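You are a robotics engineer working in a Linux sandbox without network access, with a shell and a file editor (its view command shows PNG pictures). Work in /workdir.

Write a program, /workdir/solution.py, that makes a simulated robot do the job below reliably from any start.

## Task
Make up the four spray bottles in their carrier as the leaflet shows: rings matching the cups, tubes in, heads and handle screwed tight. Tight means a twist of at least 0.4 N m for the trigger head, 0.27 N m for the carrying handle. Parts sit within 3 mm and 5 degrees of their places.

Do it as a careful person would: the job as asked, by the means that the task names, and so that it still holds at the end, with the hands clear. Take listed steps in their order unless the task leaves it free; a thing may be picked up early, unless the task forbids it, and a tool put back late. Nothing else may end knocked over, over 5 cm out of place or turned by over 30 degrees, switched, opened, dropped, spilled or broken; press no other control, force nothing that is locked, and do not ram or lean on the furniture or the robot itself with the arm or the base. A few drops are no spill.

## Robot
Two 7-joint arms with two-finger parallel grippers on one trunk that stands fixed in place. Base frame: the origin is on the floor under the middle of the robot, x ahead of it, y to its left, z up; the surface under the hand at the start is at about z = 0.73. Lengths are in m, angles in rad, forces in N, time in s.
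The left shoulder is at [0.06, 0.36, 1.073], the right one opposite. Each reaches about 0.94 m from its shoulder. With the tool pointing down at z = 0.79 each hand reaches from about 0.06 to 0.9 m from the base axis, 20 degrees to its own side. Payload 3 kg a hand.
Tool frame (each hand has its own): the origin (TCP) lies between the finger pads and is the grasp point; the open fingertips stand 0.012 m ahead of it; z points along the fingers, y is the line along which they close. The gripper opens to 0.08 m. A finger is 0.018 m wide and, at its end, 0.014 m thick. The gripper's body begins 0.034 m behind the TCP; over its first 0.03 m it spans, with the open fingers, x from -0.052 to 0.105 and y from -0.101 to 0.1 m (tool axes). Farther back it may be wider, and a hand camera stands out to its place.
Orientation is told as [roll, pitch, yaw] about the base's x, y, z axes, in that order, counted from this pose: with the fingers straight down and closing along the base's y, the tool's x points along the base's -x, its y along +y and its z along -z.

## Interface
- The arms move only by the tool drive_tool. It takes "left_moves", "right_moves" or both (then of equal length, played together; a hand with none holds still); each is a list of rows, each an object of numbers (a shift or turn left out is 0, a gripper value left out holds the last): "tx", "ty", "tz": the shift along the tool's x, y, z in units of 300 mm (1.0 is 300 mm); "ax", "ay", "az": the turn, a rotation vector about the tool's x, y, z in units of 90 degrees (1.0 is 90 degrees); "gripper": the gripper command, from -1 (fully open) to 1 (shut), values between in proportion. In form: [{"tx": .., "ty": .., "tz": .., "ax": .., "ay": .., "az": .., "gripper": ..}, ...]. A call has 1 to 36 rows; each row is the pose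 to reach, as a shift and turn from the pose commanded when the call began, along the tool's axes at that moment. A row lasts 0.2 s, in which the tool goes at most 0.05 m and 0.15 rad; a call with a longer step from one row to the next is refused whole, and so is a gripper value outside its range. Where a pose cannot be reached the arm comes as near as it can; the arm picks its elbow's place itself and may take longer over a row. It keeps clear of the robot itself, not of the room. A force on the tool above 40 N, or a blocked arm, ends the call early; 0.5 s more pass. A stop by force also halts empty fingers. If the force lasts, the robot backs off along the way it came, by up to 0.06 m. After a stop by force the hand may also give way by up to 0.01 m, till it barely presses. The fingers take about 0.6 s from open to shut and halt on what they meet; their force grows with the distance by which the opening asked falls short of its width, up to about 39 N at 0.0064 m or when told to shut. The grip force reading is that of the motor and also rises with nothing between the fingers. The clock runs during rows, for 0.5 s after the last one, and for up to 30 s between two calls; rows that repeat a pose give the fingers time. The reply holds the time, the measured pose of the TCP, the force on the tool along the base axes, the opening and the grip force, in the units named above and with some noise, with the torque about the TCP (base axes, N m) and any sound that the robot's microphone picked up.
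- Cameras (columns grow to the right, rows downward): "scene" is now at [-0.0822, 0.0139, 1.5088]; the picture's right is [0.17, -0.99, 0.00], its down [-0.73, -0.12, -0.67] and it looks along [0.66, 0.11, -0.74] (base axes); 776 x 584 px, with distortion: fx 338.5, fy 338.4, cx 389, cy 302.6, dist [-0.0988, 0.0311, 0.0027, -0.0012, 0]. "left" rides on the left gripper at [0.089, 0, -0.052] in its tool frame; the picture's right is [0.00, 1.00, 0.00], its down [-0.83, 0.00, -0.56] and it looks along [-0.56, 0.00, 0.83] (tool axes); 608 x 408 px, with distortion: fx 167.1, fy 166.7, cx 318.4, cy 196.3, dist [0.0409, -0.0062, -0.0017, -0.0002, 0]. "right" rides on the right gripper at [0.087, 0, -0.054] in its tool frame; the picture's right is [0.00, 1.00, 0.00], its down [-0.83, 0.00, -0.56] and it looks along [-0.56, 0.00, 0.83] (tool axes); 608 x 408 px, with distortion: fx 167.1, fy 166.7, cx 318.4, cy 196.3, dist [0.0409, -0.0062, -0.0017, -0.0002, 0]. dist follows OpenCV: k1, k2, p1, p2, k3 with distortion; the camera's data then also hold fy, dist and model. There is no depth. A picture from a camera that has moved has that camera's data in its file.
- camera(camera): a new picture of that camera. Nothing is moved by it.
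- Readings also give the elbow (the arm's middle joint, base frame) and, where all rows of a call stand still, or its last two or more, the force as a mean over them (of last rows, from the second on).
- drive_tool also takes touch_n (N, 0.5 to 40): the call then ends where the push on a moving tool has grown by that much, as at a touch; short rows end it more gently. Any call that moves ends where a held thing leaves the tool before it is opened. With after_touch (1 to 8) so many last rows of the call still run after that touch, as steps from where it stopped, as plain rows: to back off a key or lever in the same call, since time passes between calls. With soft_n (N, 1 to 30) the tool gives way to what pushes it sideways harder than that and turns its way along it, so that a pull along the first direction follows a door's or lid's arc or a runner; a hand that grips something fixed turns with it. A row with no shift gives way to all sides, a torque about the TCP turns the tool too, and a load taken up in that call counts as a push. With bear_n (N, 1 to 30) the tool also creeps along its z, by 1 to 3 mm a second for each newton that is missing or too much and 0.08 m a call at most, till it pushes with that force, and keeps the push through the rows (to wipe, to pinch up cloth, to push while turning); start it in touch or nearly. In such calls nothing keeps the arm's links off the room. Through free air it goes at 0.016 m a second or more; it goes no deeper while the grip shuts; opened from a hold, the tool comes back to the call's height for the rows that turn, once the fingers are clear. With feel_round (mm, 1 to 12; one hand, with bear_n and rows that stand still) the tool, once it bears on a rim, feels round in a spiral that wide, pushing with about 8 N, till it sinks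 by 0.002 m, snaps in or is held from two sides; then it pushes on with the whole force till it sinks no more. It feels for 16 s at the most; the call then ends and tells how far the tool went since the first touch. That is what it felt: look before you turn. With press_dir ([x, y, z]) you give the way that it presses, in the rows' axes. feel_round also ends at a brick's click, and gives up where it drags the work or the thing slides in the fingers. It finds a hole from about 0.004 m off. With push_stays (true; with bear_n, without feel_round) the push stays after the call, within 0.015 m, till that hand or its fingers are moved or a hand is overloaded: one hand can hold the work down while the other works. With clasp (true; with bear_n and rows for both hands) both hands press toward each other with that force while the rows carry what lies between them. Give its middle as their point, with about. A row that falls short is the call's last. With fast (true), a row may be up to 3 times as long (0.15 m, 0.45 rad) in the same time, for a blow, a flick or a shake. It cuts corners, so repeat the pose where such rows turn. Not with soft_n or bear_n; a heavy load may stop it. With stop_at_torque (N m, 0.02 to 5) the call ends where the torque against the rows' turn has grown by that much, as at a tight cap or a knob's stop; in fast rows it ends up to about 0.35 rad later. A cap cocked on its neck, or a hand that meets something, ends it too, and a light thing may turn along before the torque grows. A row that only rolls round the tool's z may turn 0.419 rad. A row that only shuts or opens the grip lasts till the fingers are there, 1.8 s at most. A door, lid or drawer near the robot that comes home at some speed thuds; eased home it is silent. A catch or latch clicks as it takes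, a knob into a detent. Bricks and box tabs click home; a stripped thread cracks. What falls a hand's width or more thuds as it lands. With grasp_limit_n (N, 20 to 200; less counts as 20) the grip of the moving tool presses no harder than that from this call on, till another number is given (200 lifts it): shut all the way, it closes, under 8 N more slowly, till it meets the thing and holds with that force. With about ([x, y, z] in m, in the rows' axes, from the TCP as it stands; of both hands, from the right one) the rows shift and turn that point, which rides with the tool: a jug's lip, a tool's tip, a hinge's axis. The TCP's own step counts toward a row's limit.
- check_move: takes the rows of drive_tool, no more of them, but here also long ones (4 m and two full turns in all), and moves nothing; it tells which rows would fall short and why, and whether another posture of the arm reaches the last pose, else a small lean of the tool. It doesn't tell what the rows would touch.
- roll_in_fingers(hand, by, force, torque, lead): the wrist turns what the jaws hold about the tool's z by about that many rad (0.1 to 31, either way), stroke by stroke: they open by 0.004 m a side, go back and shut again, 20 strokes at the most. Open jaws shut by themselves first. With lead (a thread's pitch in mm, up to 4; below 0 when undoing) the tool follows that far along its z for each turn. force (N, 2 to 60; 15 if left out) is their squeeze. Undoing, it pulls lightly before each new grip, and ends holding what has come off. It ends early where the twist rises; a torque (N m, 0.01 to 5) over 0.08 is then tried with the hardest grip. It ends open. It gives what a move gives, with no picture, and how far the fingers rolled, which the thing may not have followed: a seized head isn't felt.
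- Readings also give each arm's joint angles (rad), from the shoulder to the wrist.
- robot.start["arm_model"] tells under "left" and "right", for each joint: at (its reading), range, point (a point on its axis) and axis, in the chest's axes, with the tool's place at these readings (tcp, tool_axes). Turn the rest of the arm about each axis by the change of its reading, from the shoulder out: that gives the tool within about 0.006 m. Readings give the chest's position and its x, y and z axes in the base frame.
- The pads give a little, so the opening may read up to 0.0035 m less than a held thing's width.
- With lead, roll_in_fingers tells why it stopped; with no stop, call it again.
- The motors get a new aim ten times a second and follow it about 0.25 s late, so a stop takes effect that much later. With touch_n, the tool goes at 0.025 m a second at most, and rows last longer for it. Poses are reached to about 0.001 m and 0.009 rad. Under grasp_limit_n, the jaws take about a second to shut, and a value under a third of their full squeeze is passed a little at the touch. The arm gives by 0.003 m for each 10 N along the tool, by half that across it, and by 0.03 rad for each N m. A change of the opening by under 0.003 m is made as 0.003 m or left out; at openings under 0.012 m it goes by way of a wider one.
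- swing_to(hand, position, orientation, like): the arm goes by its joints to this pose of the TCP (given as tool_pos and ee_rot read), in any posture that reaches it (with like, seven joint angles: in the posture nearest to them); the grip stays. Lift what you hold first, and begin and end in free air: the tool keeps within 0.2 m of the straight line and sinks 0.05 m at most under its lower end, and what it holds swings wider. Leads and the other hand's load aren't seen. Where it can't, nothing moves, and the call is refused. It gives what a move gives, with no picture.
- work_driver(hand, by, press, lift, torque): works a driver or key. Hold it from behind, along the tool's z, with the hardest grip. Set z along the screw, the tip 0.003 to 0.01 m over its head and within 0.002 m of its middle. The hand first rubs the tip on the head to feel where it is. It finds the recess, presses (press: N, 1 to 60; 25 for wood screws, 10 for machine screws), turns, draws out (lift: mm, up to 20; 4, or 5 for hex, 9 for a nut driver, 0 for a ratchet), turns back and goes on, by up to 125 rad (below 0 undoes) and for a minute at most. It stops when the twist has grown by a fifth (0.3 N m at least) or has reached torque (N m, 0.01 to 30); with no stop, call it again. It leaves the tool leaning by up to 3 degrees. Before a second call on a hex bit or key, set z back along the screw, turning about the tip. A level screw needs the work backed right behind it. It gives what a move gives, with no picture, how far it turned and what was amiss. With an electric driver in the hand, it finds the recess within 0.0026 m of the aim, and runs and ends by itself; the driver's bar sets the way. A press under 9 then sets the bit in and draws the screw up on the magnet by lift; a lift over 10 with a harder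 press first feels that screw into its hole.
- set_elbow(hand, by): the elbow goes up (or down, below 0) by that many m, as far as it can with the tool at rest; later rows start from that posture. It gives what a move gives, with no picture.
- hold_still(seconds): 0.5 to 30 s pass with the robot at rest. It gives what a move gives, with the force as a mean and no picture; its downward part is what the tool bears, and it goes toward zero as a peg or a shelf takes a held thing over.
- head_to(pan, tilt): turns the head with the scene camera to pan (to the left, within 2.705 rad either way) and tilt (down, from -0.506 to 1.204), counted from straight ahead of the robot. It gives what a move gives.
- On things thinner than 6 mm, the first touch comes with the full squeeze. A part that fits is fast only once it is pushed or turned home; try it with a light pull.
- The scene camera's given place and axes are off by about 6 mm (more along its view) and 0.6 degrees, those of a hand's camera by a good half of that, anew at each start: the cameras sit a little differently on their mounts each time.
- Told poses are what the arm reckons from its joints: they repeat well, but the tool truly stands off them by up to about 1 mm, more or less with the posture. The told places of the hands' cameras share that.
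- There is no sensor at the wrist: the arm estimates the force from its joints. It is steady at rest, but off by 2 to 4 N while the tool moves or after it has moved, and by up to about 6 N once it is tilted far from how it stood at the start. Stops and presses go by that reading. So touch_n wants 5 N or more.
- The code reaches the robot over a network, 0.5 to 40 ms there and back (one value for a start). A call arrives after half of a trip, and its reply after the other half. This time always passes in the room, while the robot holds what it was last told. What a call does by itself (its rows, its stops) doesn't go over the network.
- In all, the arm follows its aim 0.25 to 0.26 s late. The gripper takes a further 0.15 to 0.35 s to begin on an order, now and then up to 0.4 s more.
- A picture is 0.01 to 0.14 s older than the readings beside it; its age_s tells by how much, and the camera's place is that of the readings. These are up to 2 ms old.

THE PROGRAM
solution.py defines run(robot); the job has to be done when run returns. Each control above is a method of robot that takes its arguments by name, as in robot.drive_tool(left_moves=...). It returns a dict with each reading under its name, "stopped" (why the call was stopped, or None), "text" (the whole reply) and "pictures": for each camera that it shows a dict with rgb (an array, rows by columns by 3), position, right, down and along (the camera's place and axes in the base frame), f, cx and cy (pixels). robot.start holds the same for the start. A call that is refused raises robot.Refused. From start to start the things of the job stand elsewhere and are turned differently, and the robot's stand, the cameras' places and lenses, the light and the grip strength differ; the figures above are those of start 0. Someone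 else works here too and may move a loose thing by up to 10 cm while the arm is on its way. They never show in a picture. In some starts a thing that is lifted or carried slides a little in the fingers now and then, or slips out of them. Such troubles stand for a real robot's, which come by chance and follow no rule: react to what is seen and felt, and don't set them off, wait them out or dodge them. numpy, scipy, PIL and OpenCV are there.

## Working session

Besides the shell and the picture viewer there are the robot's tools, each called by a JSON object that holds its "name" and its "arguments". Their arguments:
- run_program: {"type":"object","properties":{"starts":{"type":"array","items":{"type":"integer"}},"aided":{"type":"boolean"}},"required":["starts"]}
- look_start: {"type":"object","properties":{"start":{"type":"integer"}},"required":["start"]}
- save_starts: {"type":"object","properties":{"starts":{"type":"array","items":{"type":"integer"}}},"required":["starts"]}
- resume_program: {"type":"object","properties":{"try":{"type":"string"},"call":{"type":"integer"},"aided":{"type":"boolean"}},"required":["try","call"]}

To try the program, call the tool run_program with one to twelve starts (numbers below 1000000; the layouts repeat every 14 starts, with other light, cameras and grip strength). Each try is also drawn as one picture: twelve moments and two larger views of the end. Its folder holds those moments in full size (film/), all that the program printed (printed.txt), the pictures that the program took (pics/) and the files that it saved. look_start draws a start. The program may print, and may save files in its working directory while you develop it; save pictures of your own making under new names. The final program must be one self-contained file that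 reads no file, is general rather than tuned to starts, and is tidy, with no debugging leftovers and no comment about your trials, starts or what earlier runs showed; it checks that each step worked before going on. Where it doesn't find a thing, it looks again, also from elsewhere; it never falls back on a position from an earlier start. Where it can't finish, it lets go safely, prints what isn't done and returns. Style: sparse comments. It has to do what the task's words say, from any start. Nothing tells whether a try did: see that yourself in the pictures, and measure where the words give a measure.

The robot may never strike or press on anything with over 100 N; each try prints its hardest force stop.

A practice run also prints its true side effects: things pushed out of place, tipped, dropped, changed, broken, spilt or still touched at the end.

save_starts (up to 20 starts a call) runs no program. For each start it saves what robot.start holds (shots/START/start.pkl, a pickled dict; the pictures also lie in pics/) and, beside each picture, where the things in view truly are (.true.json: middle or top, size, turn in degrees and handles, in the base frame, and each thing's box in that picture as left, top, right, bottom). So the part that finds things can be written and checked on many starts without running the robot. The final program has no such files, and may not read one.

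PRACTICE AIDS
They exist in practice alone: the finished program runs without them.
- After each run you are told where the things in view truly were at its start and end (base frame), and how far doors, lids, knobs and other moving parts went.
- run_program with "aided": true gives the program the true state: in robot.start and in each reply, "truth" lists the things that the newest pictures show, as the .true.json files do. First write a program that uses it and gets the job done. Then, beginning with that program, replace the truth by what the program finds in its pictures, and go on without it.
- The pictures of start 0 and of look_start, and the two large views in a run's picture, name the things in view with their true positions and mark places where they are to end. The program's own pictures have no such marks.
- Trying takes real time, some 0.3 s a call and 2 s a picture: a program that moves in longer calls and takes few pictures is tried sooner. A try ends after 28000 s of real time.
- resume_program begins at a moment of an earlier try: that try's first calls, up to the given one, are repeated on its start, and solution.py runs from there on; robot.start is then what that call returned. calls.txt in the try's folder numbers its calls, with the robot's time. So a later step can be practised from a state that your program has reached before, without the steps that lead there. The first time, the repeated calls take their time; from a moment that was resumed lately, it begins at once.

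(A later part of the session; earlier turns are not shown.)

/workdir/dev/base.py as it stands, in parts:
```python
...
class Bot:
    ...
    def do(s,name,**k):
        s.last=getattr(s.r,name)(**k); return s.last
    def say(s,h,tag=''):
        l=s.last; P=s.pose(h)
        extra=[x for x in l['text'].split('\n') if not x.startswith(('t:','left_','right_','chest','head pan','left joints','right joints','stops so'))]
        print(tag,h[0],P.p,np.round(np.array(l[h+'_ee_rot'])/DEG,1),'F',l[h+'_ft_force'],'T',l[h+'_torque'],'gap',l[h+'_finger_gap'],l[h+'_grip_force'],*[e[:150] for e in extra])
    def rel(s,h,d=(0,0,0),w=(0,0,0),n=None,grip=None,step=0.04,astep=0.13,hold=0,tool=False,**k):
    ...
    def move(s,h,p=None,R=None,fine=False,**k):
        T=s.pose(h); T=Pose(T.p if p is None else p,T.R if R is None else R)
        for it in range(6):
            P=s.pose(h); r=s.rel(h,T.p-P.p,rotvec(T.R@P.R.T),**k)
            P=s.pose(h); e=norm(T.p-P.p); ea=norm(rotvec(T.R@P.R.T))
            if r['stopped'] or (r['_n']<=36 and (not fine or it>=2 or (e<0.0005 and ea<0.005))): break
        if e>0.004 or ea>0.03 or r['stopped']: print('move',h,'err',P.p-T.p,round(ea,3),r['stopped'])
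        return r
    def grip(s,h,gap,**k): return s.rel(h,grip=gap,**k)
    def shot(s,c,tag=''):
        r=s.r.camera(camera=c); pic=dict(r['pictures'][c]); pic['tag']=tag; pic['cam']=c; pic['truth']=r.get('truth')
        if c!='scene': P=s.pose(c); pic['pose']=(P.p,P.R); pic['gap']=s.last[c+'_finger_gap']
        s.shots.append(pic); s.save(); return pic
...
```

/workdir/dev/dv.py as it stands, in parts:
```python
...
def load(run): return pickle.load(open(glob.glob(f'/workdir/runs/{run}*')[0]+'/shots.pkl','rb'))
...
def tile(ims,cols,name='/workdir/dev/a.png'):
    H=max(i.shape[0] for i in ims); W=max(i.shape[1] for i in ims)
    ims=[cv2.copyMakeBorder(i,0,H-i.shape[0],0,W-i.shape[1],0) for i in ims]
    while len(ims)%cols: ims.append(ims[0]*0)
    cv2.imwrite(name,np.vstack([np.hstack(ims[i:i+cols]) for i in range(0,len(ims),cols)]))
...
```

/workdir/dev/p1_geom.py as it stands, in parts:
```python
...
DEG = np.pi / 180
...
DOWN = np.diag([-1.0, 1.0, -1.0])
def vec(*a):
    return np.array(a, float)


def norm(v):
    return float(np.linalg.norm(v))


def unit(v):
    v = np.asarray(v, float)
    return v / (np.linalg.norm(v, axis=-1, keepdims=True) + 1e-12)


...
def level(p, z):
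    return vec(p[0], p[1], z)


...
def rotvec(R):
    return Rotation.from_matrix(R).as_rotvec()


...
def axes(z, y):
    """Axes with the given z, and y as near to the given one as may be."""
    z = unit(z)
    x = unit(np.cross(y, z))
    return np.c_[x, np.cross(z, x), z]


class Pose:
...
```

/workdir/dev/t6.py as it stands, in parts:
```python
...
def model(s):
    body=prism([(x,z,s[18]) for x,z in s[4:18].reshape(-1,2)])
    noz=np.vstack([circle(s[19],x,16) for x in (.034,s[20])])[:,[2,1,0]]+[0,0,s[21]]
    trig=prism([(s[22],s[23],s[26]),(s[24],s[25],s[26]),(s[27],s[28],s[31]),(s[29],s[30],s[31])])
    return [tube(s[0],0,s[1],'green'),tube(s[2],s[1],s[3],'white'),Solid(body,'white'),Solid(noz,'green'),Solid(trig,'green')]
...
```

View /workdir/dev/a.png

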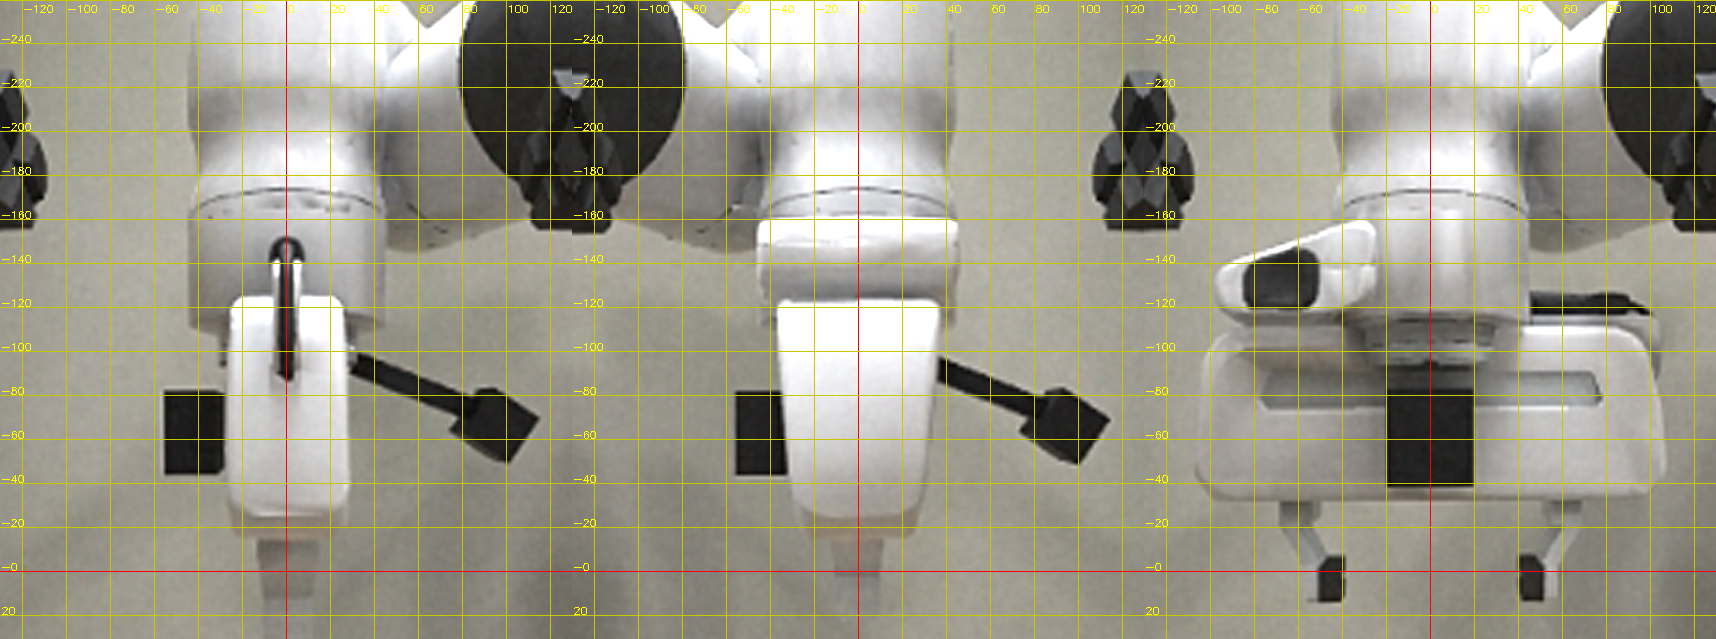

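```bash
cd /workdir
cat dev/things.txt | cut -c1-700; ls shots/3 shots/3/pics; cat dev/mont.py
```

```text
--- 0
   blue neck ring [0.501, 0.149, 0.747] [0.042, 0.042, 0.013] -127.0 0 {}
   clear bottle [0.422, 0.209, 0.816] [0.054, 0.054, 0.15] 177.0 0 {}
   clear bottle [0.498, 0.268, 0.816] [0.054, 0.054, 0.15] 179.0 0 {}
   clear bottle [0.71, 0.24, 0.816] [0.054, 0.054, 0.15] -90.0 0 {}
   clear bottle [0.869, 0.319, 0.756] [0.054, 0.054, 0.15] -97.0 90 {}
   dip tube [0.729, -0.252, 0.818] [0.023, 0.023, 0.154] -90.0 1 {}
   dip tube [0.73, -0.308, 0.818] [0.023, 0.023, 0.154] -90.0 0 {}
   dip tube [0.73, -0.197, 0.818] [0.023, 0.023, 0.154] -90.0 0 {}
   dip tube [0.731, -0.143, 0.818] [0.023, 0.023, 0.154] -90.0 1 {}
   green neck ring [0.612, 0.324, 0.747] [0.042, 0.042, 0.013] -129.0 0 {}
   red neck ring [0.423, 0.433, 0.747] [0.042, 0.042, 0.013] 9.0 0 {}
   trigger head [0.426, -0.205, 0.753] [0.079, 0.032, 0.06] 106.0 96 {}
   trigger head [0.44, -0.088, 0.754] [0.079, 0.032, 0.06] 53.0 99 {}
   trigger head [0.525, -0.088, 0.754] [0.079, 0.032, 0.06] 158.0 99 {}
   trigger head [0.539, -0.265, 0.754] [0.079, 0.032, 0.06] 69.0 99 {}
   yellow neck ring [0.449, 0.359, 0.747] [0.042, 0.042, 0.013] 85.0 0 {}
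--- 1
   blue neck ring [0.486, 0.301, 0.747] [0.042, 0.042, 0.013] 41.0 0 {}
   clear bottle [0.44, 0.414, 0.816] [0.054, 0.054, 0.15] 85.0 0 {}
   clear bottle [0.562, 0.35, 0.816] [0.054, 0.054, 0.15] -83.0 0 {}
   clear bottle [0.723, 0.197, 0.816] [0.054, 0.054, 0.15] 59.0 0 {}
   clear bottle [0.739, 0.379, 0.816] [0.054, 0.054, 0.15] -169.0 0 {}
   dip tube [0.729, -0.251, 0.818] [0.023, 0.023, 0.154] -90.0 1 {}
   dip tube [0.73, -0.307, 0.818] [0.023, 0.023, 0.154] -90.0 0 {}
   dip tube [0.73, -0.197, 0.818] [0.023, 0.023, 0.154] -90.0 0 {}
   dip tube [0.731, -0.143, 0.818] [0.023, 0.023, 0.154] -90.0 1 {}
   green neck ring [0.598, 0.233, 0.747] [0.042, 0.042, 0.013] 32.0 0 {}
   red neck ring [0.425, 0.107, 0.747] [0.042, 0.042, 0.013] -72.0 0 {}
   trigger head [0.498, -0.379, 0.75] [0.079, 0.032, 0.06] 72.0 97 {}
   trigger head [0.501, -0.055, 0.754] [0.079, 0.032, 0.06] -7.0 99 {}
   trigger head [0.513, -0.122, 0.754] [0.079, 0.032, 0.06] -7.0 99 {}
   trigger head [0.612, -0.097, 0.754] [0.079, 0.032, 0.06] -79.0 99 {}
   yellow neck ring [0.547, 0.458, 0.747] [0.042, 0.042, 0.013] 74.0 0 {}
--- 2
   blue neck ring [0.49, 0.492, 0.745] [0.042, 0.042, 0.013] -96.0 26 {}
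   clear bottle [0.483, 0.228, 0.816] [0.054, 0.054, 0.15] -105.0 0 {}
   clear bottle [0.583, 0.333, 0.816] [0.054, 0.054, 0.15] -54.0 0 {}
   clear bottle [0.641, 0.21, 0.816] [0.054, 0.054, 0.15] -105.0 0 {}
   clear bottle [0.829, 0.426, 0.757] [0.054, 0.054, 0.15] -84.0 90 {}
   dip tube [0.679, -0.252, 0.818] [0.023, 0.023, 0.154] -90.0 1 {}
   dip tube [0.68, -0.308, 0.818] [0.023, 0.023, 0.154] -90.0 0 {}
   dip tube [0.68, -0.197, 0.818] [0.023, 0.023, 0.154] -90.0 0 {}
   dip tube [0.681, -0.143, 0.818] [0.023, 0.023, 0.154] -90.0 1 {}
   green neck ring [0.359, 0.404, 0.744] [0.042, 0.042, 0.013] 5.0 22 {}
   red neck ring [0.415, 0.514, 0.736] [0.042, 0.042, 0.013] 67.0 0 {}
   trigger head [0.455, 0.035, 0.754] [0.079, 0.032, 0.06] -3.0 92 {}
   trigger head [0.489, -0.262, 0.754] [0.079, 0.032, 0.06] 112.0 99 {}
   trigger head [0.539, -0.398, 0.746] [0.079, 0.032, 0.06] -66.0 97 {}
   trigger head [0.547, -0.099, 0.754] [0.079, 0.032, 0.06] -36.0 99 {}
   yellow neck ring [0.364, 0.273, 0.745] [0.042, 0.042, 0.013] -99.0 27 {}
--- 3
   blue neck ring [0.512, 0.237, 0.744] [0.042, 0.042, 0.013] 27.0 24 {}
   clear bottle [0.523, 0.058, 0.816] [0.054, 0.054, 0.15] -59.0 0 {}
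   clear bottle [0.763, 0.281, 0.816] [0.054, 0.054, 0.15] 81.0 0 {}
   clear bottle [0.824, 0.1, 0.816] [0.054, 0.054, 0.15] -123.0 0 {}
   clear bottle [0.906, 0.245, 0.805] [0.054, 0.054, 0.15] 5.0 0 {}
   dip tube [0.83, -0.408, 0.818] [0.023, 0.023, 0.154] -90.0 0 {}
   dip tube [0.83, -0.352, 0.818] [0.023, 0.023, 0.154] -90.0 0 {}
   dip tube [0.83, -0.297, 0.818] [0.023, 0.023, 0.154] -90.0 0 {}
   dip tube [0.831, -0.243, 0.818] [0.023, 0.023, 0.154] -90.0 1 {}
   green neck ring [0.663, 0.282, 0.747] [0.042, 0.042, 0.013] 43.0 0 {}
   red neck ring [0.737, 0.156, 0.747] [0.042, 0.042, 0.013] -134.0 0 {}
   trigger head [0.538, -0.425, 0.754] [0.079, 0.032, 0.06] 0.0 99 {}
   trigger head [0.552, -0.095, 0.754] [0.079, 0.032, 0.06] -93.0 99 {}
   trigger head [0.662, -0.45, 0.754] [0.079, 0.032, 0.06] -117.0 99 {}
   trigger head [0.753, -0.333, 0.754] [0.079, 0.032, 0.06] 34.0 99 {}
   yellow neck ring [0.666, 0.357, 0.747] [0.042, 0.042, 0.013] -58.0 0 {}
--- 4
   blue neck ring [0.462, 0.061, 0.747] [0.042, 0.042, 0.013] 156.0 0 {}
   clear bottle [0.486, 0.31, 0.816] [0.054, 0.054, 0.15] -176.0 0 {}
   clear bottle [0.583, 0.365, 0.816] [0.054, 0.054, 0.15] 179.0 0 {}
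   clear bottle [0.678, 0.236, 0.816] [0.054, 0.054, 0.15] 32.0 0 {}
   clear bottle [0.789, 0.362, 0.805] [0.054, 0.054, 0.15] -55.0 0 {}
   dip tube [0.729, -0.301, 0.818] [0.023, 0.023, 0.154] -90.0 1 {}
   dip tube [0.73, -0.358, 0.818] [0.023, 0.023, 0.154] -90.0 0 {}
   dip tube [0.73, -0.247, 0.818] [0.023, 0.023, 0.154] -90.0 0 {}
   dip tube [0.731, -0.193, 0.818] [0.023, 0.023, 0.154] -90.0 1 {}
   green neck ring [0.606, 0.462, 0.736] [0.042, 0.042, 0.013] -3.0 0 {}
   red neck ring [0.472, 0.21, 0.747] [0.042, 0.042, 0.013] -177.0 0 {}
   trigger head [0.423, -0.092, 0.752] [0.079, 0.032, 0.06] -61.0 108 {}
   trigger head [0.499, -0.306, 0.754] [0.079, 0.032, 0.06] -47.0 99 {}
   trigger head [0.602, -0.163, 0.754] [0.079, 0.032, 0.06] -62.0 99 {}
   trigger head [0.644, -0.429, 0.75] [0.079, 0.032, 0.06] 95.0 90 {}
   yellow neck ring [0.495, 0.424, 0.747] [0.042, 0.042, 0.013] -54.0 0 {}
--- 5
   blue neck ring [0.651, 0.175, 0.747] [0.042, 0.042, 0.013] 77.0 0 {}
   clear bottle [0.537, 0.378, 0.816] [0.054, 0.054, 0.15] 75.0 0 {}
   clear bottle [0.67, 0.259, 0.816] [0.054, 0.054, 0.15] 94.0 0 {}
   clear bottle [0.73, 0.174, 0.816] [0.054, 0.054, 0.15] -82.0 0 {}
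   clear bottle [0.843, 0.303, 0.805] [0.054, 0.054, 0.15] 120.0 0 {}
   dip tube [0.78, -0.358, 0.818] [0.023, 0.023, 0.154] -90.0 0 {}
   dip tube [0.78, -0.302, 0.818] [0.023, 0.023, 0.154] -90.0 0 {}
   dip tube [0.78, -0.247, 0.818] [0.023, 0.023, 0.154] -90.0 0 {}
   dip tube [0.781, -0.193, 0.818] [0.023, 0.023, 0.154] -90.0 1 {}
   green neck ring [0.531, 0.188, 0.747] [0.042, 0.042, 0.013] -176.0 0 {}
   red neck ring [0.638, 0.396, 0.747] [0.042, 0.042, 0.013] -21.0 0 {}
   trigger head [0.464, -0.266, 0.749] [0.079, 0.032, 0.06] 123.0 84 {}
   trigger head [0.529, -0.015, 0.754] [0.079, 0.032, 0.06] -87.0 99 {}
   trigger head [0.603, -0.283, 0.754] [0.079, 0.032, 0.06] 31.0 99 {}
   trigger head [0.634, -0.383, 0.754] [0.079, 0.032, 0.06] -79.0 99 {}
   yellow neck ring [0.532, 0.464, 0.736] [0.042, 0.042, 0.013] 97.0 0 {}
--- 6
   blue neck ring [0.465, 0.394, 0.747] [0.042, 0.042, 0.013] -40.0 0 {}
   clear bottle [0.521, 0.597, 0.757] [0.054, 0.054, 0.15] 177.0 90 {}
   clear bottle [0.55, 0.383, 0.816] [0.054, 0.054, 0.15] -74.0 0 {}
   clear bottle [0.663, 0.216, 0.816] [0.054, 0.054, 0.15] 136.0 0 {}
   clear bottle [0.675, 0.376, 0.816] [0.054, 0.054, 0.15] -104.0 0 {}
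   dip tube [0.68, -0.307, 0.818] [0.023, 0.023, 0.154] -90.0 0 {}
   dip tube [0.68, -0.252, 0.818] [0.023, 0.023, 0.154] -90.0 0 {}
   dip tube [0.68, -0.197, 0.818] [0.023, 0.023, 0.154] -90.0 0 {}
   dip tube [0.681, -0.143, 0.818] [0.023, 0.023, 0.154] -90.0 1 {}
   green neck ring [0.435, 0.048, 0.747] [0.042, 0.042, 0.013] 93.0 0 {}
   red neck ring [0.38, 0.413, 0.747] [0.042, 0.042, 0.013] -47.0 0 {}
   trigger head [0.408, -0.207, 0.754] [0.079, 0.032, 0.06] 97.0 99 {}
   trigger head [0.512, -0.344, 0.754] [0.079, 0.032, 0.06] 96.0 99 {}
   trigger head [0.599, -0.288, 0.755] [0.079, 0.032, 0.06] 57.0 99 {}
   trigger head [0.615, -0.395, 0.75] [0.079, 0.032, 0.06] 48.0 107 {}
   yellow neck ring [0.425, 0.124, 0.747] [0.042, 0.042, 0.013] -163.0 0 {}
--- 7
   blue neck ring [0.484, 0.421, 0.747] [0.042, 0.042, 0.013] -44.0 0 {}
   clear bottle [0.364, 0.361, 0.816] [0.054, 0.054, 0.15] 170.0 0 {}
   clear bottle [0.489, 0.23, 0.816] [0.054, 0.054, 0.15] -41.0 0 {}
   clear bottle [0.61, 0.24, 0.816] [0.054, 0.054, 0.15] -90.0 0 {}
   clear bottle [0.774, 0.374, 0.757] [0.054, 0.054, 0.15] 87.0 90 {}
   dip tube [0.63, -0.307, 0.818] [0.023, 0.023, 0.154] -90.0 0 {}
   dip tube [0.631, -0.253, 0.818] [0.023, 0.023, 0.154] -90.0 0 {}
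   dip tube [0.631, -0.197, 0.818] [0.023, 0.023, 0.154] -90.0 0 {}
   dip tube [0.631, -0.143, 0.818] [0.023, 0.023, 0.154] -90.0 1 {}
   green neck ring [0.406, 0.075, 0.747] [0.042, 0.042, 0.013] -91.0 0 {}
   red neck ring [0.33, 0.17, 0.747] [0.042, 0.042, 0.013] 108.0 0 {}
   trigger head [0.333, -0.002, 0.753] [0.079, 0.032, 0.06] -83.0 102 {}
   trigger head [0.348, -0.111, 0.754] [0.079, 0.032, 0.06] 49.0 99 {}
   trigger head [0.479, -0.142, 0.754] [0.079, 0.032, 0.06] -20.0 99 {}
   trigger head [0.501, -0.4, 0.748] [0.079, 0.032, 0.06] -176.0 86 {}
   yellow neck ring [0.414, 0.5, 0.743] [0.042, 0.042, 0.013] -97.0 18 {}
--- 8
   blue neck ring [0.412, 0.237, 0.747] [0.042, 0.042, 0.013] 160.0 0 {}
   clear bottle [0.274, 0.249, 0.816] [0.054, 0.054, 0.15] 17.0 0 {}
   clear bottle [0.44, 0.152, 0.816] [0.054, 0.054, 0.15] 85.0 0 {}
   clear bottle [0.56, 0.19, 0.816] [0.054, 0.054, 0.15] -90.0 0 {}
   clear bottle [0.709, 0.496, 0.757] [0.054, 0.054, 0.15] -80.0 90 {}
   dip tube [0.58, -0.357, 0.818] [0.023, 0.023, 0.154] -90.0 0 {}
   dip tube [0.58, -0.302, 0.818] [0.023, 0.023, 0.154] -90.0 0 {}
   dip tube [0.58, -0.247, 0.818] [0.023, 0.023, 0.154] -90.0 0 {}
   dip tube [0.581, -0.193, 0.818] [0.023, 0.023, 0.154] -90.0 1 {}
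   green neck ring [0.326, 0.018, 0.747] [0.042, 0.042, 0.013] 100.0 0 {}
   red neck ring [0.45, 0.358, 0.747] [0.042, 0.042, 0.013] 167.0 0 {}
   trigger head [0.308, -0.356, 0.754] [0.079, 0.032, 0.06] -76.0 99 {}
   trigger head [0.435, -0.268, 0.754] [0.079, 0.032, 0.06] -1.0 99 {}
   trigger head [0.442, -0.184, 0.754] [0.079, 0.032, 0.06] -70.0 99 {}
   trigger head [0.476, -0.45, 0.744] [0.079, 0.032, 0.06] -54.0 99 {}
   yellow neck ring [0.303, 0.463, 0.736] [0.042, 0.042, 0.013] 104.0 0 {}
--- 9
   blue neck ring [0.431, -0.01, 0.747] [0.042, 0.042, 0.013] -112.0 0 {}
   clear bottle [0.413, 0.136, 0.816] [0.054, 0.054, 0.15] 113.0 0 {}
   clear bottle [0.539, 0.312, 0.816] [0.054, 0.054, 0.15] -77.0 0 {}
   clear bottle [0.681, 0.364, 0.805] [0.054, 0.054, 0.15] -116.0 0 {}
   clear bottle [0.684, 0.198, 0.816] [0.054, 0.054, 0.15] 134.0 0 {}
   dip tube [0.679, -0.401, 0.818] [0.023, 0.023, 0.154] -90.0 1 {}
   dip tube [0.68, -0.347, 0.818] [0.023, 0.023, 0.154] -90.0 0 {}
   dip tube [0.681, -0.458, 0.818] [0.023, 0.023, 0.154] -90.0 0 {}
   dip tube [0.681, -0.293, 0.818] [0.023, 0.023, 0.154] -90.0 1 {}
   green neck ring [0.392, -0.087, 0.747] [0.042, 0.042, 0.013] -21.0 0 {}
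   red neck ring [0.552, 0.053, 0.747] [0.042, 0.042, 0.013] 102.0 0 {}
   trigger head [0.406, -0.495, 0.754] [0.079, 0.032, 0.06] 116.0 99 {}
   trigger head [0.435, -0.299, 0.757] [0.079, 0.032, 0.06] 127.0 97 {}
   trigger head [0.551, -0.345, 0.757] [0.079, 0.032, 0.06] -167.0 97 {}
   trigger head [0.581, -0.248, 0.754] [0.079, 0.032, 0.06] 11.0 99 {}
   yellow neck ring [0.361, 0.295, 0.744] [0.042, 0.042, 0.013] 25.0 23 {}
--- 10
   blue neck ring [0.589, 0.183, 0.747] [0.042, 0.042, 0.013] -141.0 0 {}
   clear bottle [0.43, 0.299, 0.816] [0.054, 0.054, 0.15] -152.0 0 {}
   clear bottle [0.6, 0.497, 0.757] [0.054, 0.054, 0.15] 0.0 90 {}
   clear bottle [0.675, 0.16, 0.816] [0.054, 0.054, 0.15] -90.0 0 {}
   clear bottle [0.788, 0.336, 0.805] [0.054, 0.054, 0.15] -89.0 0 {}
   dip tube [0.729, -0.351, 0.818] [0.023, 0.023, 0.154] -90.0 1 {}
   dip tube [0.73, -0.408, 0.818] [0.023, 0.023, 0.154] -90.0 0 {}
   dip tube [0.73, -0.297, 0.818] [0.023, 0.023, 0.154] -90.0 0 {}
   dip tube [0.731, -0.243, 0.818] [0.023, 0.023, 0.154] -90.0 1 {}
   green neck ring [0.471, -0.028, 0.747] [0.042, 0.042, 0.013] -103.0 0 {}
   red neck ring [0.612, 0.308, 0.747] [0.042, 0.042, 0.013] 178.0 0 {}
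   trigger head [0.431, -0.1, 0.754] [0.079, 0.032, 0.06] -163.0 99 {}
   trigger head [0.48, -0.187, 0.754] [0.079, 0.032, 0.06] 67.0 99 {}
   trigger head [0.548, -0.348, 0.754] [0.079, 0.032, 0.06] -132.0 99 {}
   trigger head [0.584, -0.499, 0.749] [0.079, 0.032, 0.06] -124.0 91 {}
   yellow neck ring [0.505, 0.398, 0.743] [0.042, 0.042, 0.013] 114.0 20 {}
--- 11
   blue neck ring [0.429, -0.134, 0.747] [0.042, 0.042, 0.013] 104.0 0 {}
   clear bottle [0.506, 0.49, 0.757] [0.054, 0.054, 0.15] -176.0 90 {}
   clear bottle [0.508, 0.155, 0.816] [0.054, 0.054, 0.15] -76.0 0 {}
   clear bottle [0.686, 0.137, 0.816] [0.054, 0.054, 0.15] 57.0 0 {}
   clear bottle [0.71, 0.245, 0.816] [0.054, 0.054, 0.15] -90.0 0 {}
   dip tube [0.729, -0.351, 0.818] [0.023, 0.023, 0.154] -90.0 1 {}
   dip tube [0.73, -0.408, 0.818] [0.023, 0.023, 0.154] -90.0 0 {}
   dip tube [0.73, -0.297, 0.818] [0.023, 0.023, 0.154] -90.0 0 {}
   dip tube [0.731, -0.243, 0.818] [0.023, 0.023, 0.154] -90.0 1 {}
   green neck ring [0.415, 0.214, 0.745] [0.042, 0.042, 0.013] 87.0 28 {}
   red neck ring [0.637, 0.255, 0.747] [0.042, 0.042, 0.013] -110.0 0 {}
   trigger head [0.457, -0.252, 0.754] [0.079, 0.032, 0.06] -21.0 99 {}
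   trigger head [0.464, -0.375, 0.754] [0.079, 0.032, 0.06] 35.0 99 {}
   trigger head [0.626, -0.42, 0.756] [0.079, 0.032, 0.06] -88.0 99 {}
   trigger head [0.664, -0.237, 0.754] [0.079, 0.032, 0.06] 101.0 99 {}
   yellow neck ring [0.494, 0.239, 0.747] [0.042, 0.042, 0.013] 92.0 0 {}
--- 12
   blue neck ring [0.366, -0.029, 0.746] [0.042, 0.042, 0.013] 76.0 33 {}
   clear bottle [0.373, 0.426, 0.757] [0.054, 0.054, 0.15] 1.0 90 {}
   clear bottle [0.547, 0.271, 0.816] [0.054, 0.054, 0.15] 140.0 0 {}
   clear bottle [0.66, 0.09, 0.816] [0.054, 0.054, 0.15] -90.0 0 {}
   clear bottle [0.804, 0.174, 0.757] [0.054, 0.054, 0.15] -95.0 90 {}
   dip tube [0.68, -0.458, 0.818] [0.023, 0.023, 0.154] -90.0 0 {}
   dip tube [0.68, -0.402, 0.818] [0.023, 0.023, 0.154] -90.0 0 {}
   dip tube [0.68, -0.347, 0.818] [0.023, 0.023, 0.154] -90.0 0 {}
   dip tube [0.681, -0.293, 0.818] [0.023, 0.023, 0.154] -90.0 1 {}
   green neck ring [0.439, -0.001, 0.747] [0.042, 0.042, 0.013] 138.0 0 {}
   red neck ring [0.421, 0.252, 0.747] [0.042, 0.042, 0.013] -170.0 0 {}
   trigger head [0.396, -0.299, 0.754] [0.079, 0.032, 0.06] -9.0 99 {}
   trigger head [0.399, -0.166, 0.754] [0.079, 0.032, 0.06] 135.0 99 {}
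   trigger head [0.552, -0.489, 0.754] [0.079, 0.032, 0.06] -44.0 99 {}
   trigger head [0.573, -0.284, 0.755] [0.079, 0.032, 0.06] 112.0 99 {}
   yellow neck ring [0.359, 0.175, 0.744] [0.042, 0.042, 0.013] 30.0 21 {}
--- 13
   blue neck ring [0.51, -0.138, 0.744] [0.042, 0.042, 0.013] -17.0 23 {}
   clear bottle [0.623, 0.544, 0.757] [0.054, 0.054, 0.15] -5.0 90 {}
   clear bottle [0.696, 0.383, 0.816] [0.054, 0.054, 0.15] -65.0 0 {}
   clear bottle [0.822, 0.166, 0.816] [0.054, 0.054, 0.15] 78.0 0 {}
   clear bottle [0.834, 0.33, 0.816] [0.054, 0.054, 0.15] 108.0 0 {}
   dip tube [0.829, -0.301, 0.818] [0.023, 0.023, 0.154] -90.0 1 {}
   dip tube [0.83, -0.357, 0.818] [0.023, 0.023, 0.154] -90.0 0 {}
   dip tube [0.83, -0.247, 0.818] [0.023, 0.023, 0.154] -90.0 0 {}
   dip tube [0.831, -0.193, 0.818] [0.023, 0.023, 0.154] -90.0 1 {}
   green neck ring [0.557, -0.04, 0.747] [0.042, 0.042, 0.013] 53.0 0 {}
   red neck ring [0.544, 0.294, 0.747] [0.042, 0.042, 0.013] -36.0 0 {}
   trigger head [0.527, -0.279, 0.758] [0.079, 0.032, 0.06] -126.0 116 {}
   trigger head [0.536, -0.375, 0.754] [0.079, 0.032, 0.06] -150.0 99 {}
   trigger head [0.539, 0.028, 0.754] [0.079, 0.032, 0.06] 15.0 99 {}
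   trigger head [0.71, -0.14, 0.754] [0.079, 0.032, 0.06] 77.0 99 {}
   yellow neck ring [0.706, 0.154, 0.747] [0.042, 0.042, 0.013] -67.0 0 {}
shots/3:
pics
start.pkl

shots/3/pics:
000_left.json
000_left.png
000_left.true.json
000_right.json
000_right.png
000_right.true.json
000_scene.json
000_scene.png
000_scene.true.json
import cv2,json,numpy as np
ims=[]
for s in range(14):
    im=cv2.imread(f'shots/{s}/pics/000_scene.png')
    t=json.load(open(f'shots/{s}/pics/000_scene.true.json'))['things']
    b=np.array([x['box'] for x in t if 'box' in x]); cx=(b[:,0].min()+b[:,2].max())//2; cy=(b[:,1].min()+b[:,3].max())//2-30
    x0=max(0,min(776-480,cx-240)); y0=max(0,min(584-300,cy-150))
    c=im[y0:y0+300,x0:x0+480].copy()
    cv2.putText(c,str(s),(5,25),0,1,(0,255,255),2)
    ims.append(c)
ims.append(ims[0]*0)
cv2.imwrite('dev/m1.png',np.vstack([np.hstack(ims[i*3:i*3+3]) for i in range(5)]))
for s in range(14):
    th={}
    for cam in ['scene','left','right']:
        for x in json.load(open(f'shots/{s}/pics/000_{cam}.true.json'))['things']:
            th[(x['name'],tuple(x['centre']))]=x
    print('---',s)
    for k in sorted(th):
        x=th[k]; print('  ',x['name'],x['centre'],x['size'],x['yaw'],x['tilt'],{a:b for a,b in x.items() if a not in('name','centre','size','yaw','tilt','box','foot_top_z')})
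```

View /workdir/dev/m1.png

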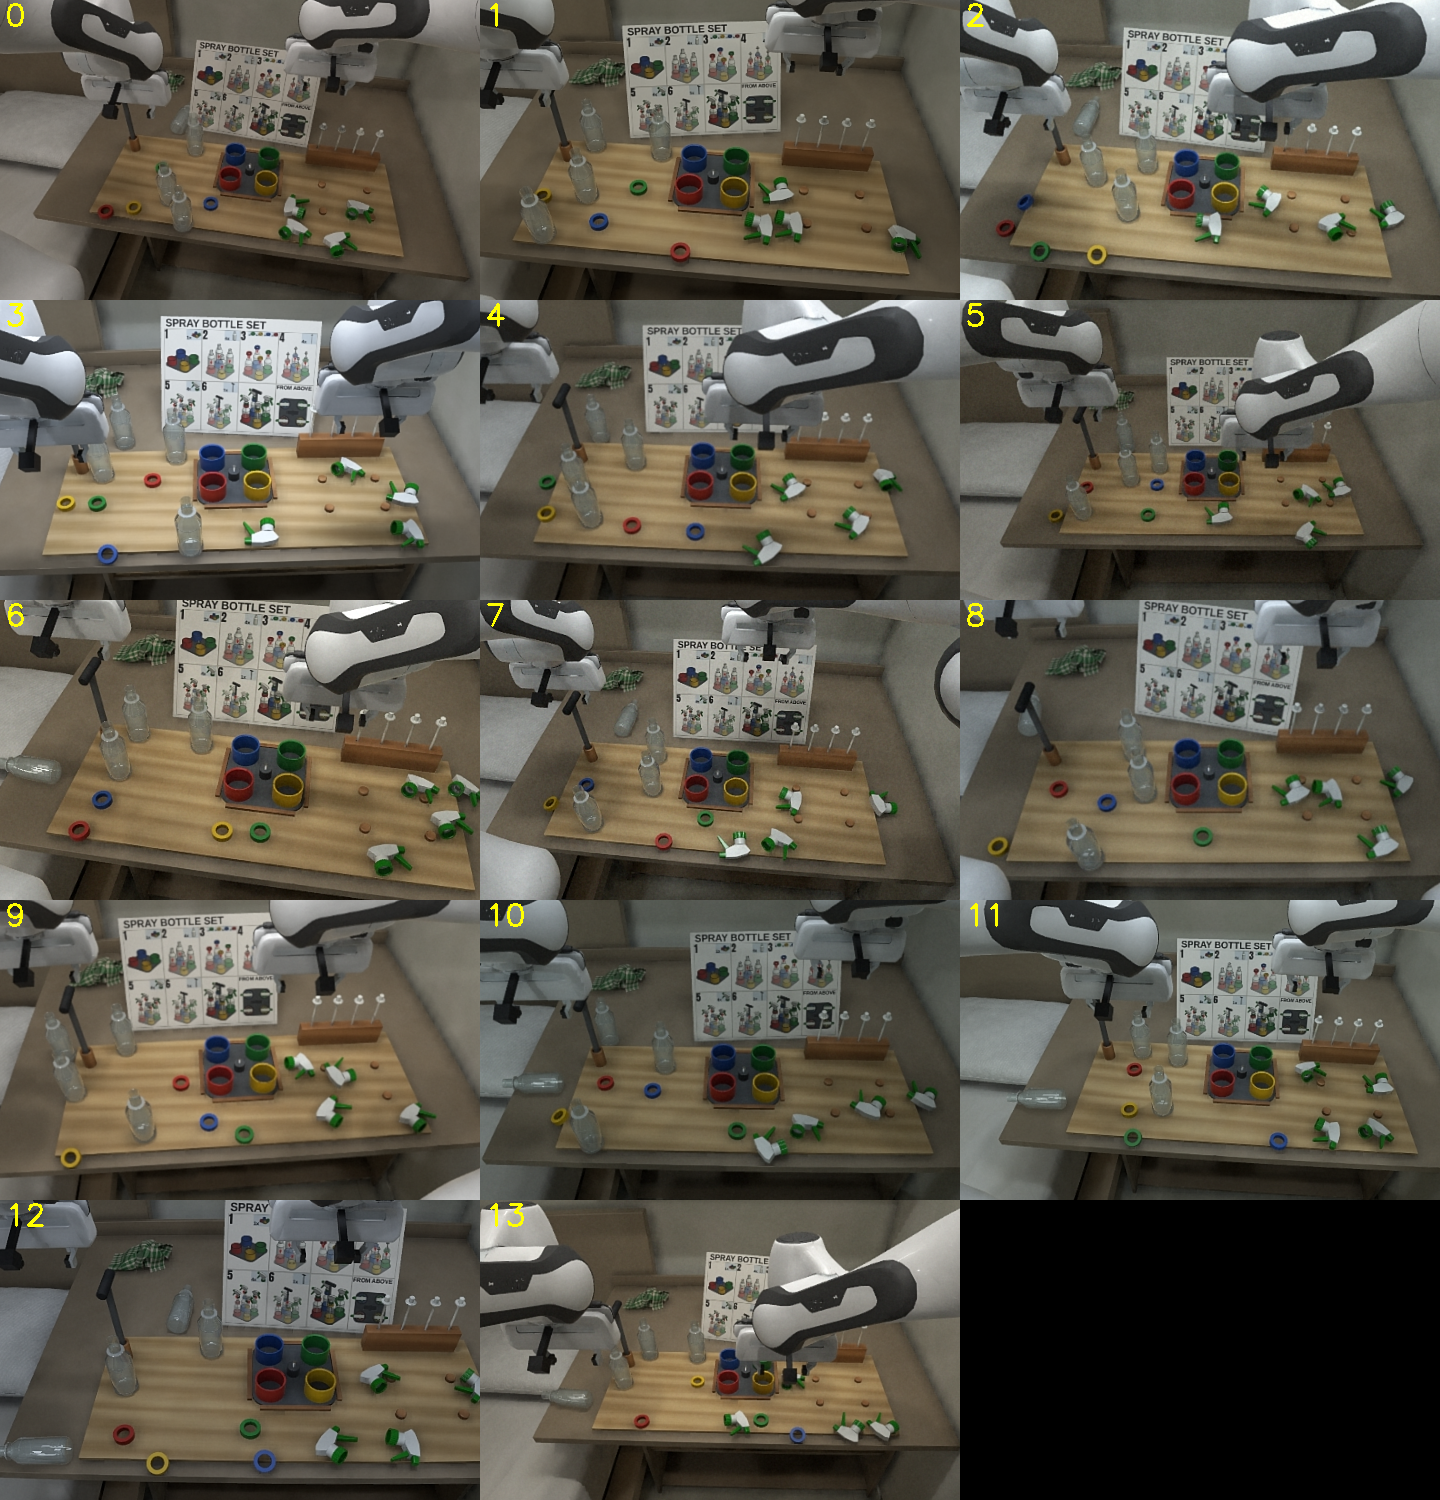

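```bash
cd /workdir/dev; cat > t8.py <<'E'
from dv import *
s=pickle.load(open('/workdir/shots/1/start.pkl','rb'))
print(s.keys())
m=s['arm_model']
for h in ('left','right'):
    print(h, {k:v for k,v in m[h].items() if k!='joints'})
    for j in m[h]['joints']: print('  ',j)
print(m.keys())
print(s['text'][-900:])
E
python t8.py; tail -5 ../runs/011_start1/calls.txt | cut -c1-300; tail -8 ../runs/011_start1/printed.txt | cut -c1-250
```

```text
dict_keys(['stopped', 'text', 't', 'left_tool_pos', 'left_ee_rot', 'left_ft_force', 'left_torque', 'left_finger_gap', 'left_grip_force', 'left_joint angles', 'left_elbow', 'right_tool_pos', 'right_ee_rot', 'right_ft_force', 'right_torque', 'right_finger_gap', 'right_grip_force', 'right_joint angles', 'right_elbow', 'chest position', 'chest axes', 'head pan, tilt', 'pictures', 'arm_model'])
left {'at': [-0.14731, -0.2063, 0.03979, 2.35934, 0.0096, 0.98873, -0.11327], 'range': [[-2.86234, 2.86234], [-1.72788, 1.72788], [-2.86234, 2.86234], [0.10472, 3.03687], [-2.86234, 2.86234], [-0.57596, 3.12414], [-3.64774, 2.07694]], 'point': [[0.06, 0.36, 0.0], [0.06, 0.36, 0.0], [-0.004, 0.3505, 0.3093], [0.0763, 0.3591, 0.3262], [0.4401, 0.3998, 0.1839], [0.4401, 0.3998, 0.1839], [0.5275, 0.4098, 0.0769]], 'axis': [[0.0, 0.0, -1.0], [-0.1467, 0.9892, 0.0], [0.2026, 0.0301, -0.9788], [-0.1082, 0.9941, 0.0081], [-0.8298, -0.0948, 0.55], [-0.1134, 0.9936, 0.0002], [0.0003, -0.0001, 1.0]], 'slides': [False, False, False, False, False, False, False], 'tcp': [0.5275, 0.4099, -0.0231], 'tool_axes': [[-1.0, -0.0003, 0.0003], [-0.0003, 1.0, 0.0001], [-0.0003, 0.0001, -1.0]]}
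145 180.3 s drive_tool
146 182.0 s drive_tool
147 183.8 s drive_tool
148 185.5 s drive_tool
149 187.2 s drive_tool
 r [0.5889 0.0041 0.9326] [-1.  -0.5 46.4] F [-3.5, -3.5, 30.0] T [-0.12, 0.38, 0.0] gap 0.0177 33.2
      [('clear b', 0.822, 138.0), ('trigger', 0.915, 46.0)]
 r [0.5886 0.0049 0.9326] [-0.2 -1.4  1.8] F [-2.4, 0.3, 28.9] T [-0.16, 0.29, 0.14] gap 0.0177 32.6
      [('clear b', 0.822, 127.0), ('trigger', 0.915, 2.0)]
 r [0.5889 0.0046 0.9325] [  0.4  -1.2 -43.3] F [-3.7, -0.5, 31.4] T [-0.23, 0.07, 0.23] gap 0.0177 33.2
      [('clear b', 0.822, 83.0), ('trigger', 0.915, -43.0)]
 r [0.5895 0.0052 0.9322] [  1.2  -0.7 -88.1] F [-0.6, 0.6, 29.7] T [-0.17, 0.33, 0.17] gap 0.0177 33.1
      [('clear b', 0.822, 38.0), ('trigger', 0.915, -88.0)]Traceback (most recent call last):
  File "/workdir/dev/t8.py", line 7, in <module>
    for j in m[h]['joints']: print('  ',j)
             ~~~~^^^^^^^^^^
KeyError: 'joints'
```

```bash
cd /workdir/dev; cat > p3_arm.py <<'E'


def skew(a):
    return np.cross(np.eye(3), a)


class Chain:
    """One arm's kinematics, for many postures at once."""

    def __init__(self, model, chest):
        self.zero, self.range = np.array(model['at']), np.array(model['range'])
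        self.points, self.axes = chest(model['point']), unit(np.array(model['axis']) @ chest.R.T)
        self.tool = chest * Pose(model['tcp'], Rotation.from_matrix(np.transpose(model['tool_axes'])).as_matrix())
        self.shoulder = self.points[0]

    def forward(self, q):
        """The tool's place and axes, and the joints' places and axes."""
        p, R = np.zeros((len(q), 3)), np.tile(np.eye(3), (len(q), 1, 1))
        points, axes_ = [], []
        for c, a, t in zip(self.points, self.axes, (q - self.zero).T[..., None, None]):
            points.append(p + R @ c)
            axes_.append(R @ a)
            K = skew(a)
            R = R @ (np.eye(3) + np.sin(t) * K + (1 - np.cos(t)) * (K @ K))
            p = points[-1] - R @ c
        return p + R @ self.tool.p, R @ self.tool.R, np.stack(points, 1), np.stack(axes_, 1)

    def solve(self, p, R, q, steps=30, rest=None, margin=0.05):
        q = np.array(np.broadcast_to(q, (len(p), 7)))
        lo, hi = self.range[:, 0] + margin, self.range[:, 1] - margin
        lo[3] = 0.7
        for i in range(steps + 1):
            tp, tR, points, ax = self.forward(q)
            e = np.c_[p - tp, 0.3 * Rotation.from_matrix(R @ tR.transpose(0, 2, 1)).as_rotvec()]
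            if i == steps:
                return q, np.linalg.norm(e, axis=1)
            J = np.concatenate([np.cross(ax, tp[:, None] - points), 0.3 * ax], 2)
            pull = 0 * q if rest is None or i > steps - 5 else 0.2 * (rest - q)
            e = e - np.einsum('nj,njk->nk', pull, J)
            dq = pull + (J @ np.linalg.solve(J.transpose(0, 2, 1) @ J + 1e-4 * np.eye(6), e[..., None]))[..., 0]
            q = np.clip(q + dq / np.maximum(1, abs(dq).max(1, keepdims=True) / 0.4), lo, hi)
E
cat > t8.py <<'E'
from dv import *
s=pickle.load(open('/workdir/shots/1/start.pkl','rb'))
chest=Pose(s['chest position'],np.transpose(s['chest axes']))
C={h:Chain(s['arm_model'][h],chest) for h in ('left','right')}
print(s['arm_model']['right'])
sh=load('012')
for p in sh[:8:2]:
    q=np.array([p['q']]); tp,tR,pts,ax=C['right'].forward(q); print(q,tp-p['other'][0],rotvec(tR[0]@p['other'][1].T))
rng=np.random.default_rng(0)
def show(h,p,R):
    c=C[h]; n=200
    q,e=c.solve(np.tile(p,(n,1)),np.tile(R,(n,1,1)),rng.uniform(c.range[:,0],c.range[:,1],(n,7))*0.5+0.5*c.zero,60)
    q=q[e<1e-3]; m=np.minimum(q-c.range[:,0],c.range[:,1]-q).min(1) if len(q) else []
    print(h,p,len(q),e.min().round(4))
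    pts=c.forward(q)[2]
    if len(q):
        for i in np.argsort(-pts[:,3,2])[::max(1,len(q)//4)]: print('   ',q[i].round(2),'elbow',pts[i,3].round(2),'wrist',pts[i,4].round(2))
for p in ([.7925,.0075,.83],[.5875,.1075,.83],[.4375,.0575,.83]):
  for up in (1,-1):
    z=-Y; x=up*Z; show('left',vec(*p),np.c_[x,np.cross(z,x),z])
E
python t8.py
```

```text
{'at': [0.31084, 0.21799, 0.06562, 1.76453, -0.01536, 1.16029, 0.38083], 'range': [[-2.86234, 2.86234], [-1.72788, 1.72788], [-2.86234, 2.86234], [0.10472, 3.03687], [-2.86234, 2.86234], [-0.57596, 3.12414], [-3.64774, 2.07694]], 'point': [[0.06, -0.36, 0.0], [0.06, -0.36, 0.0], [0.1251, -0.3391, 0.3085], [0.1999, -0.3094, 0.2907], [0.5577, -0.1674, 0.2128], [0.5577, -0.1674, 0.2128], [0.6394, -0.1347, 0.1058]], 'axis': [[0.0, 0.0, 1.0], [-0.3059, 0.9521, 0.0], [0.2059, 0.0661, 0.9763], [-0.3662, 0.9304, 0.0142], [0.8509, 0.3409, -0.3997], [-0.3719, 0.9283, 0.0001], [-0.0006, -0.0002, -1.0]], 'slides': [False, False, False, False, False, False, False], 'tcp': [0.6393, -0.1347, 0.0058], 'tool_axes': [[-1.0, -0.0002, 0.0006], [-0.0002, 1.0, -0.0002], [-0.0006, -0.0002, -1.0]]}
[[ 0.367 -0.012  0.12   1.955  0.002  1.199  0.485]] [[-0.0001  0.0003  0.0004]] [0.0001 0.0005 0.0016]
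[[ 0.365 -0.01   0.12   1.951  0.002  1.203 -0.302]] [[ 0.0007 -0.0002 -0.0001]] [-0.0006 -0.0004 -0.0003]
[[ 0.365 -0.009  0.122  1.951  0.     1.203 -1.075]] [[ 0.0006 -0.0002 -0.0001]] [-0.0006 -0.0006  0.0004]
[[ 0.363 -0.009  0.124  1.951  0.005  1.203 -2.656]] [[0.0002 0.0006 0.    ]] [-0.0005 -0.0004  0.0004]
left [0.7925 0.0075 0.83  ] 134 0.0
    [ 0.23  1.37 -0.04  0.87  1.74  1.42  0.9 ] elbow [0.38 0.29 1.06] wrist [0.72 0.21 0.88]
    [0.13 1.38 0.18 0.87 1.53 1.33 0.89] elbow [0.38 0.3  1.05] wrist [0.72 0.21 0.89]
    [0.03 1.4  0.41 0.87 1.32 1.24 0.9 ] elbow [0.38 0.32 1.05] wrist [0.72 0.21 0.88]
    [-0.11  1.48  0.72  0.89  0.99  1.12  0.95] elbow [0.38 0.34 1.04] wrist [0.72 0.21 0.88]
    [-0.26  1.66  1.13  0.93  0.49  0.98  1.08] elbow [0.38 0.37 1.01] wrist [0.72 0.21 0.87]
left [0.7925 0.0075 0.83  ] 117 0.0
    [ 0.23  1.37 -0.03  0.87  1.73  1.41 -2.24] elbow [0.38 0.29 1.06] wrist [0.72 0.21 0.88]
    [ 0.36  1.38 -0.29  0.88  1.98  1.51 -2.22] elbow [0.37 0.27 1.05] wrist [0.72 0.21 0.88]
    [ 0.52  1.46 -0.64  0.9   2.32  1.64 -2.16] elbow [0.36 0.24 1.04] wrist [0.72 0.21 0.88]
    [-2.49 -1.59  2.17  0.93  2.68  1.74 -2.06] elbow [0.35 0.22 1.02] wrist [0.71 0.21 0.87]
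    [-0.26  1.68  1.16  0.93  0.45  0.98 -2.05] elbow [0.38 0.37 1.01] wrist [0.71 0.21 0.87]
left [0.5875 0.1075 0.83  ] 138 0.0
    [ 0.09  0.78 -0.    1.99  1.66  1.54  0.37] elbow [0.34 0.33 1.24] wrist [0.56 0.31 0.91]
    [ 0.31  0.8  -0.23  1.99  1.77  1.67  0.39] elbow [0.33 0.29 1.24] wrist [0.55 0.31 0.91]
    [-0.33  0.85  0.45  1.99  1.43  1.27  0.38] elbow [0.34 0.42 1.23] wrist [0.56 0.31 0.91]
    [ 0.76  0.97 -0.71  2.02  2.07  1.99  0.48] elbow [0.31 0.19 1.2 ] wrist [0.55 0.31 0.91]
    [-1.07  1.67  1.17  2.1   0.2   0.56  1.  ] elbow [0.28 0.6  1.01] wrist [0.51 0.31 0.88]
left [0.5875 0.1075 0.83  ] 154 0.0
    [ 0.11  0.78 -0.02  1.99  1.66  1.55 -2.77] elbow [0.34 0.33 1.24] wrist [0.56 0.31 0.91]
    [ 0.48  0.84 -0.41  2.    1.86  1.78 -2.73] elbow [0.33 0.26 1.23] wrist [0.55 0.31 0.91]
    [ 2.55 -0.99 -2.4   2.    1.23  1.05 -2.72] elbow [0.34 0.48 1.19] wrist [0.55 0.31 0.91]
    [-1.95 -1.49  2.04  2.09  2.8   2.37 -2.23] elbow [0.25 0.09 1.06] wrist [0.52 0.31 0.88]
    [-1.08  1.68  1.17  2.1   0.18  0.56 -2.13] elbow [0.27 0.6  1.01] wrist [0.51 0.31 0.88]
left [0.4375 0.0575 0.83  ] 140 0.0
    [ 0.3   0.6  -0.04  2.41  1.84  1.56  0.13] elbow [0.3  0.29 1.29] wrist [0.43 0.26 0.92]
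    [ 0.54  0.62 -0.27  2.42  1.91  1.68  0.16] elbow [0.28 0.25 1.28] wrist [0.42 0.26 0.92]
    [-0.28  0.69  0.5   2.4   1.66  1.25  0.09] elbow [0.32 0.39 1.27] wrist [0.43 0.26 0.92]
    [-1.96 -0.89  2.31  2.46  2.24  2.08  0.35] elbow [0.22 0.12 1.23] wrist [0.41 0.26 0.91]
left [0.4375 0.0575 0.83  ] 112 0.0
    [ 0.27  0.6  -0.02  2.41  1.83  1.55 -3.01] elbow [0.3  0.29 1.29] wrist [0.43 0.26 0.92]
    [ 0.53  0.62 -0.26  2.42  1.91  1.67 -2.98] elbow [0.28 0.25 1.28] wrist [0.42 0.26 0.92]
    [ 0.89  0.71 -0.58  2.44  2.05  1.87 -2.91] elbow [0.26 0.19 1.27] wrist [0.42 0.26 0.92]
    [ 1.08  0.81 -0.74  2.45  2.16  2.   -2.84] elbow [0.24 0.15 1.25] wrist [0.41 0.26 0.91]
```

```bash
cd /workdir; cat > dev/e1.py <<'E'
def run(robot):
    b=Bot(robot); L,R='left','right'; c=vec(.5875,.0025,.85)
    def tr(tag):
        b.last['truth']=robot.camera(camera='scene').get('truth',[])
        print(tag,[(x['name'][:5],x['centre'],x['yaw'],x['tilt']) for x in b.last['truth'] if norm(np.array(x['centre'][:2])-c[:2])<.04 and x['name'][:3] in('cle','tri')])
    b.say(R,'start')
    b.rel(R,[0,0,.009]); b.say(R,'eased')
    b.rel(R,[0,0,.001]); b.say(R,'eased'); tr('a')
    b.rel(R,w=[0,0,178*DEG],astep=.4); b.say(R,'back'); tr('b')
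    d=vec(.5,-.866,0); RL=np.c_[Z,np.cross(d,Z),d]
    b.move(L,[.45,.25,1.1],DOWN); print(b.last['left_joint angles'])
    r=b.do('swing_to',hand=L,position=[.5,.15,1.05],orientation=[float(v) for v in Rotation.from_matrix(RL@DOWN).as_euler('xyz')],like=[.3,.6,0,2.3,1.8,1.5,.3]); b.say(L,'swung'); print(b.last['left_joint angles'],b.last['t'])
    b.move(L,level(c,.84)-.07*d,RL,grip=.075,fine=True); print(b.last['left_joint angles'])
    b.move(L,level(c,.84)-.002*d,RL,fine=True); b.say(L,'at'); print(b.last['left_joint angles'])
    b.grip(L,0,grasp_limit_n=200); b.say(L,'gripped'); b.say(R); tr('c')
    b.shot('scene'); b.shot(L); b.shot(R)
    for i in range(22):
        b.rel(R,w=[0,0,-(2 if i<12 else 4)*DEG],hold=2); l=b.last
        print(i,'yaw',round(l['right_ee_rot'][2]/DEG,1),'TR',l['right_torque'],'TL',l['left_torque'],'F',l['right_ft_force'],l['right_finger_gap'],l['right_tool_pos'][2],[x for x in l['text'].split('\n') if 'sound' in x or 'crack' in x])
        if i%3==2: tr('   ')
E
cat dev/base.py dev/e1.py > solution.py
```

```text
(no output)
```

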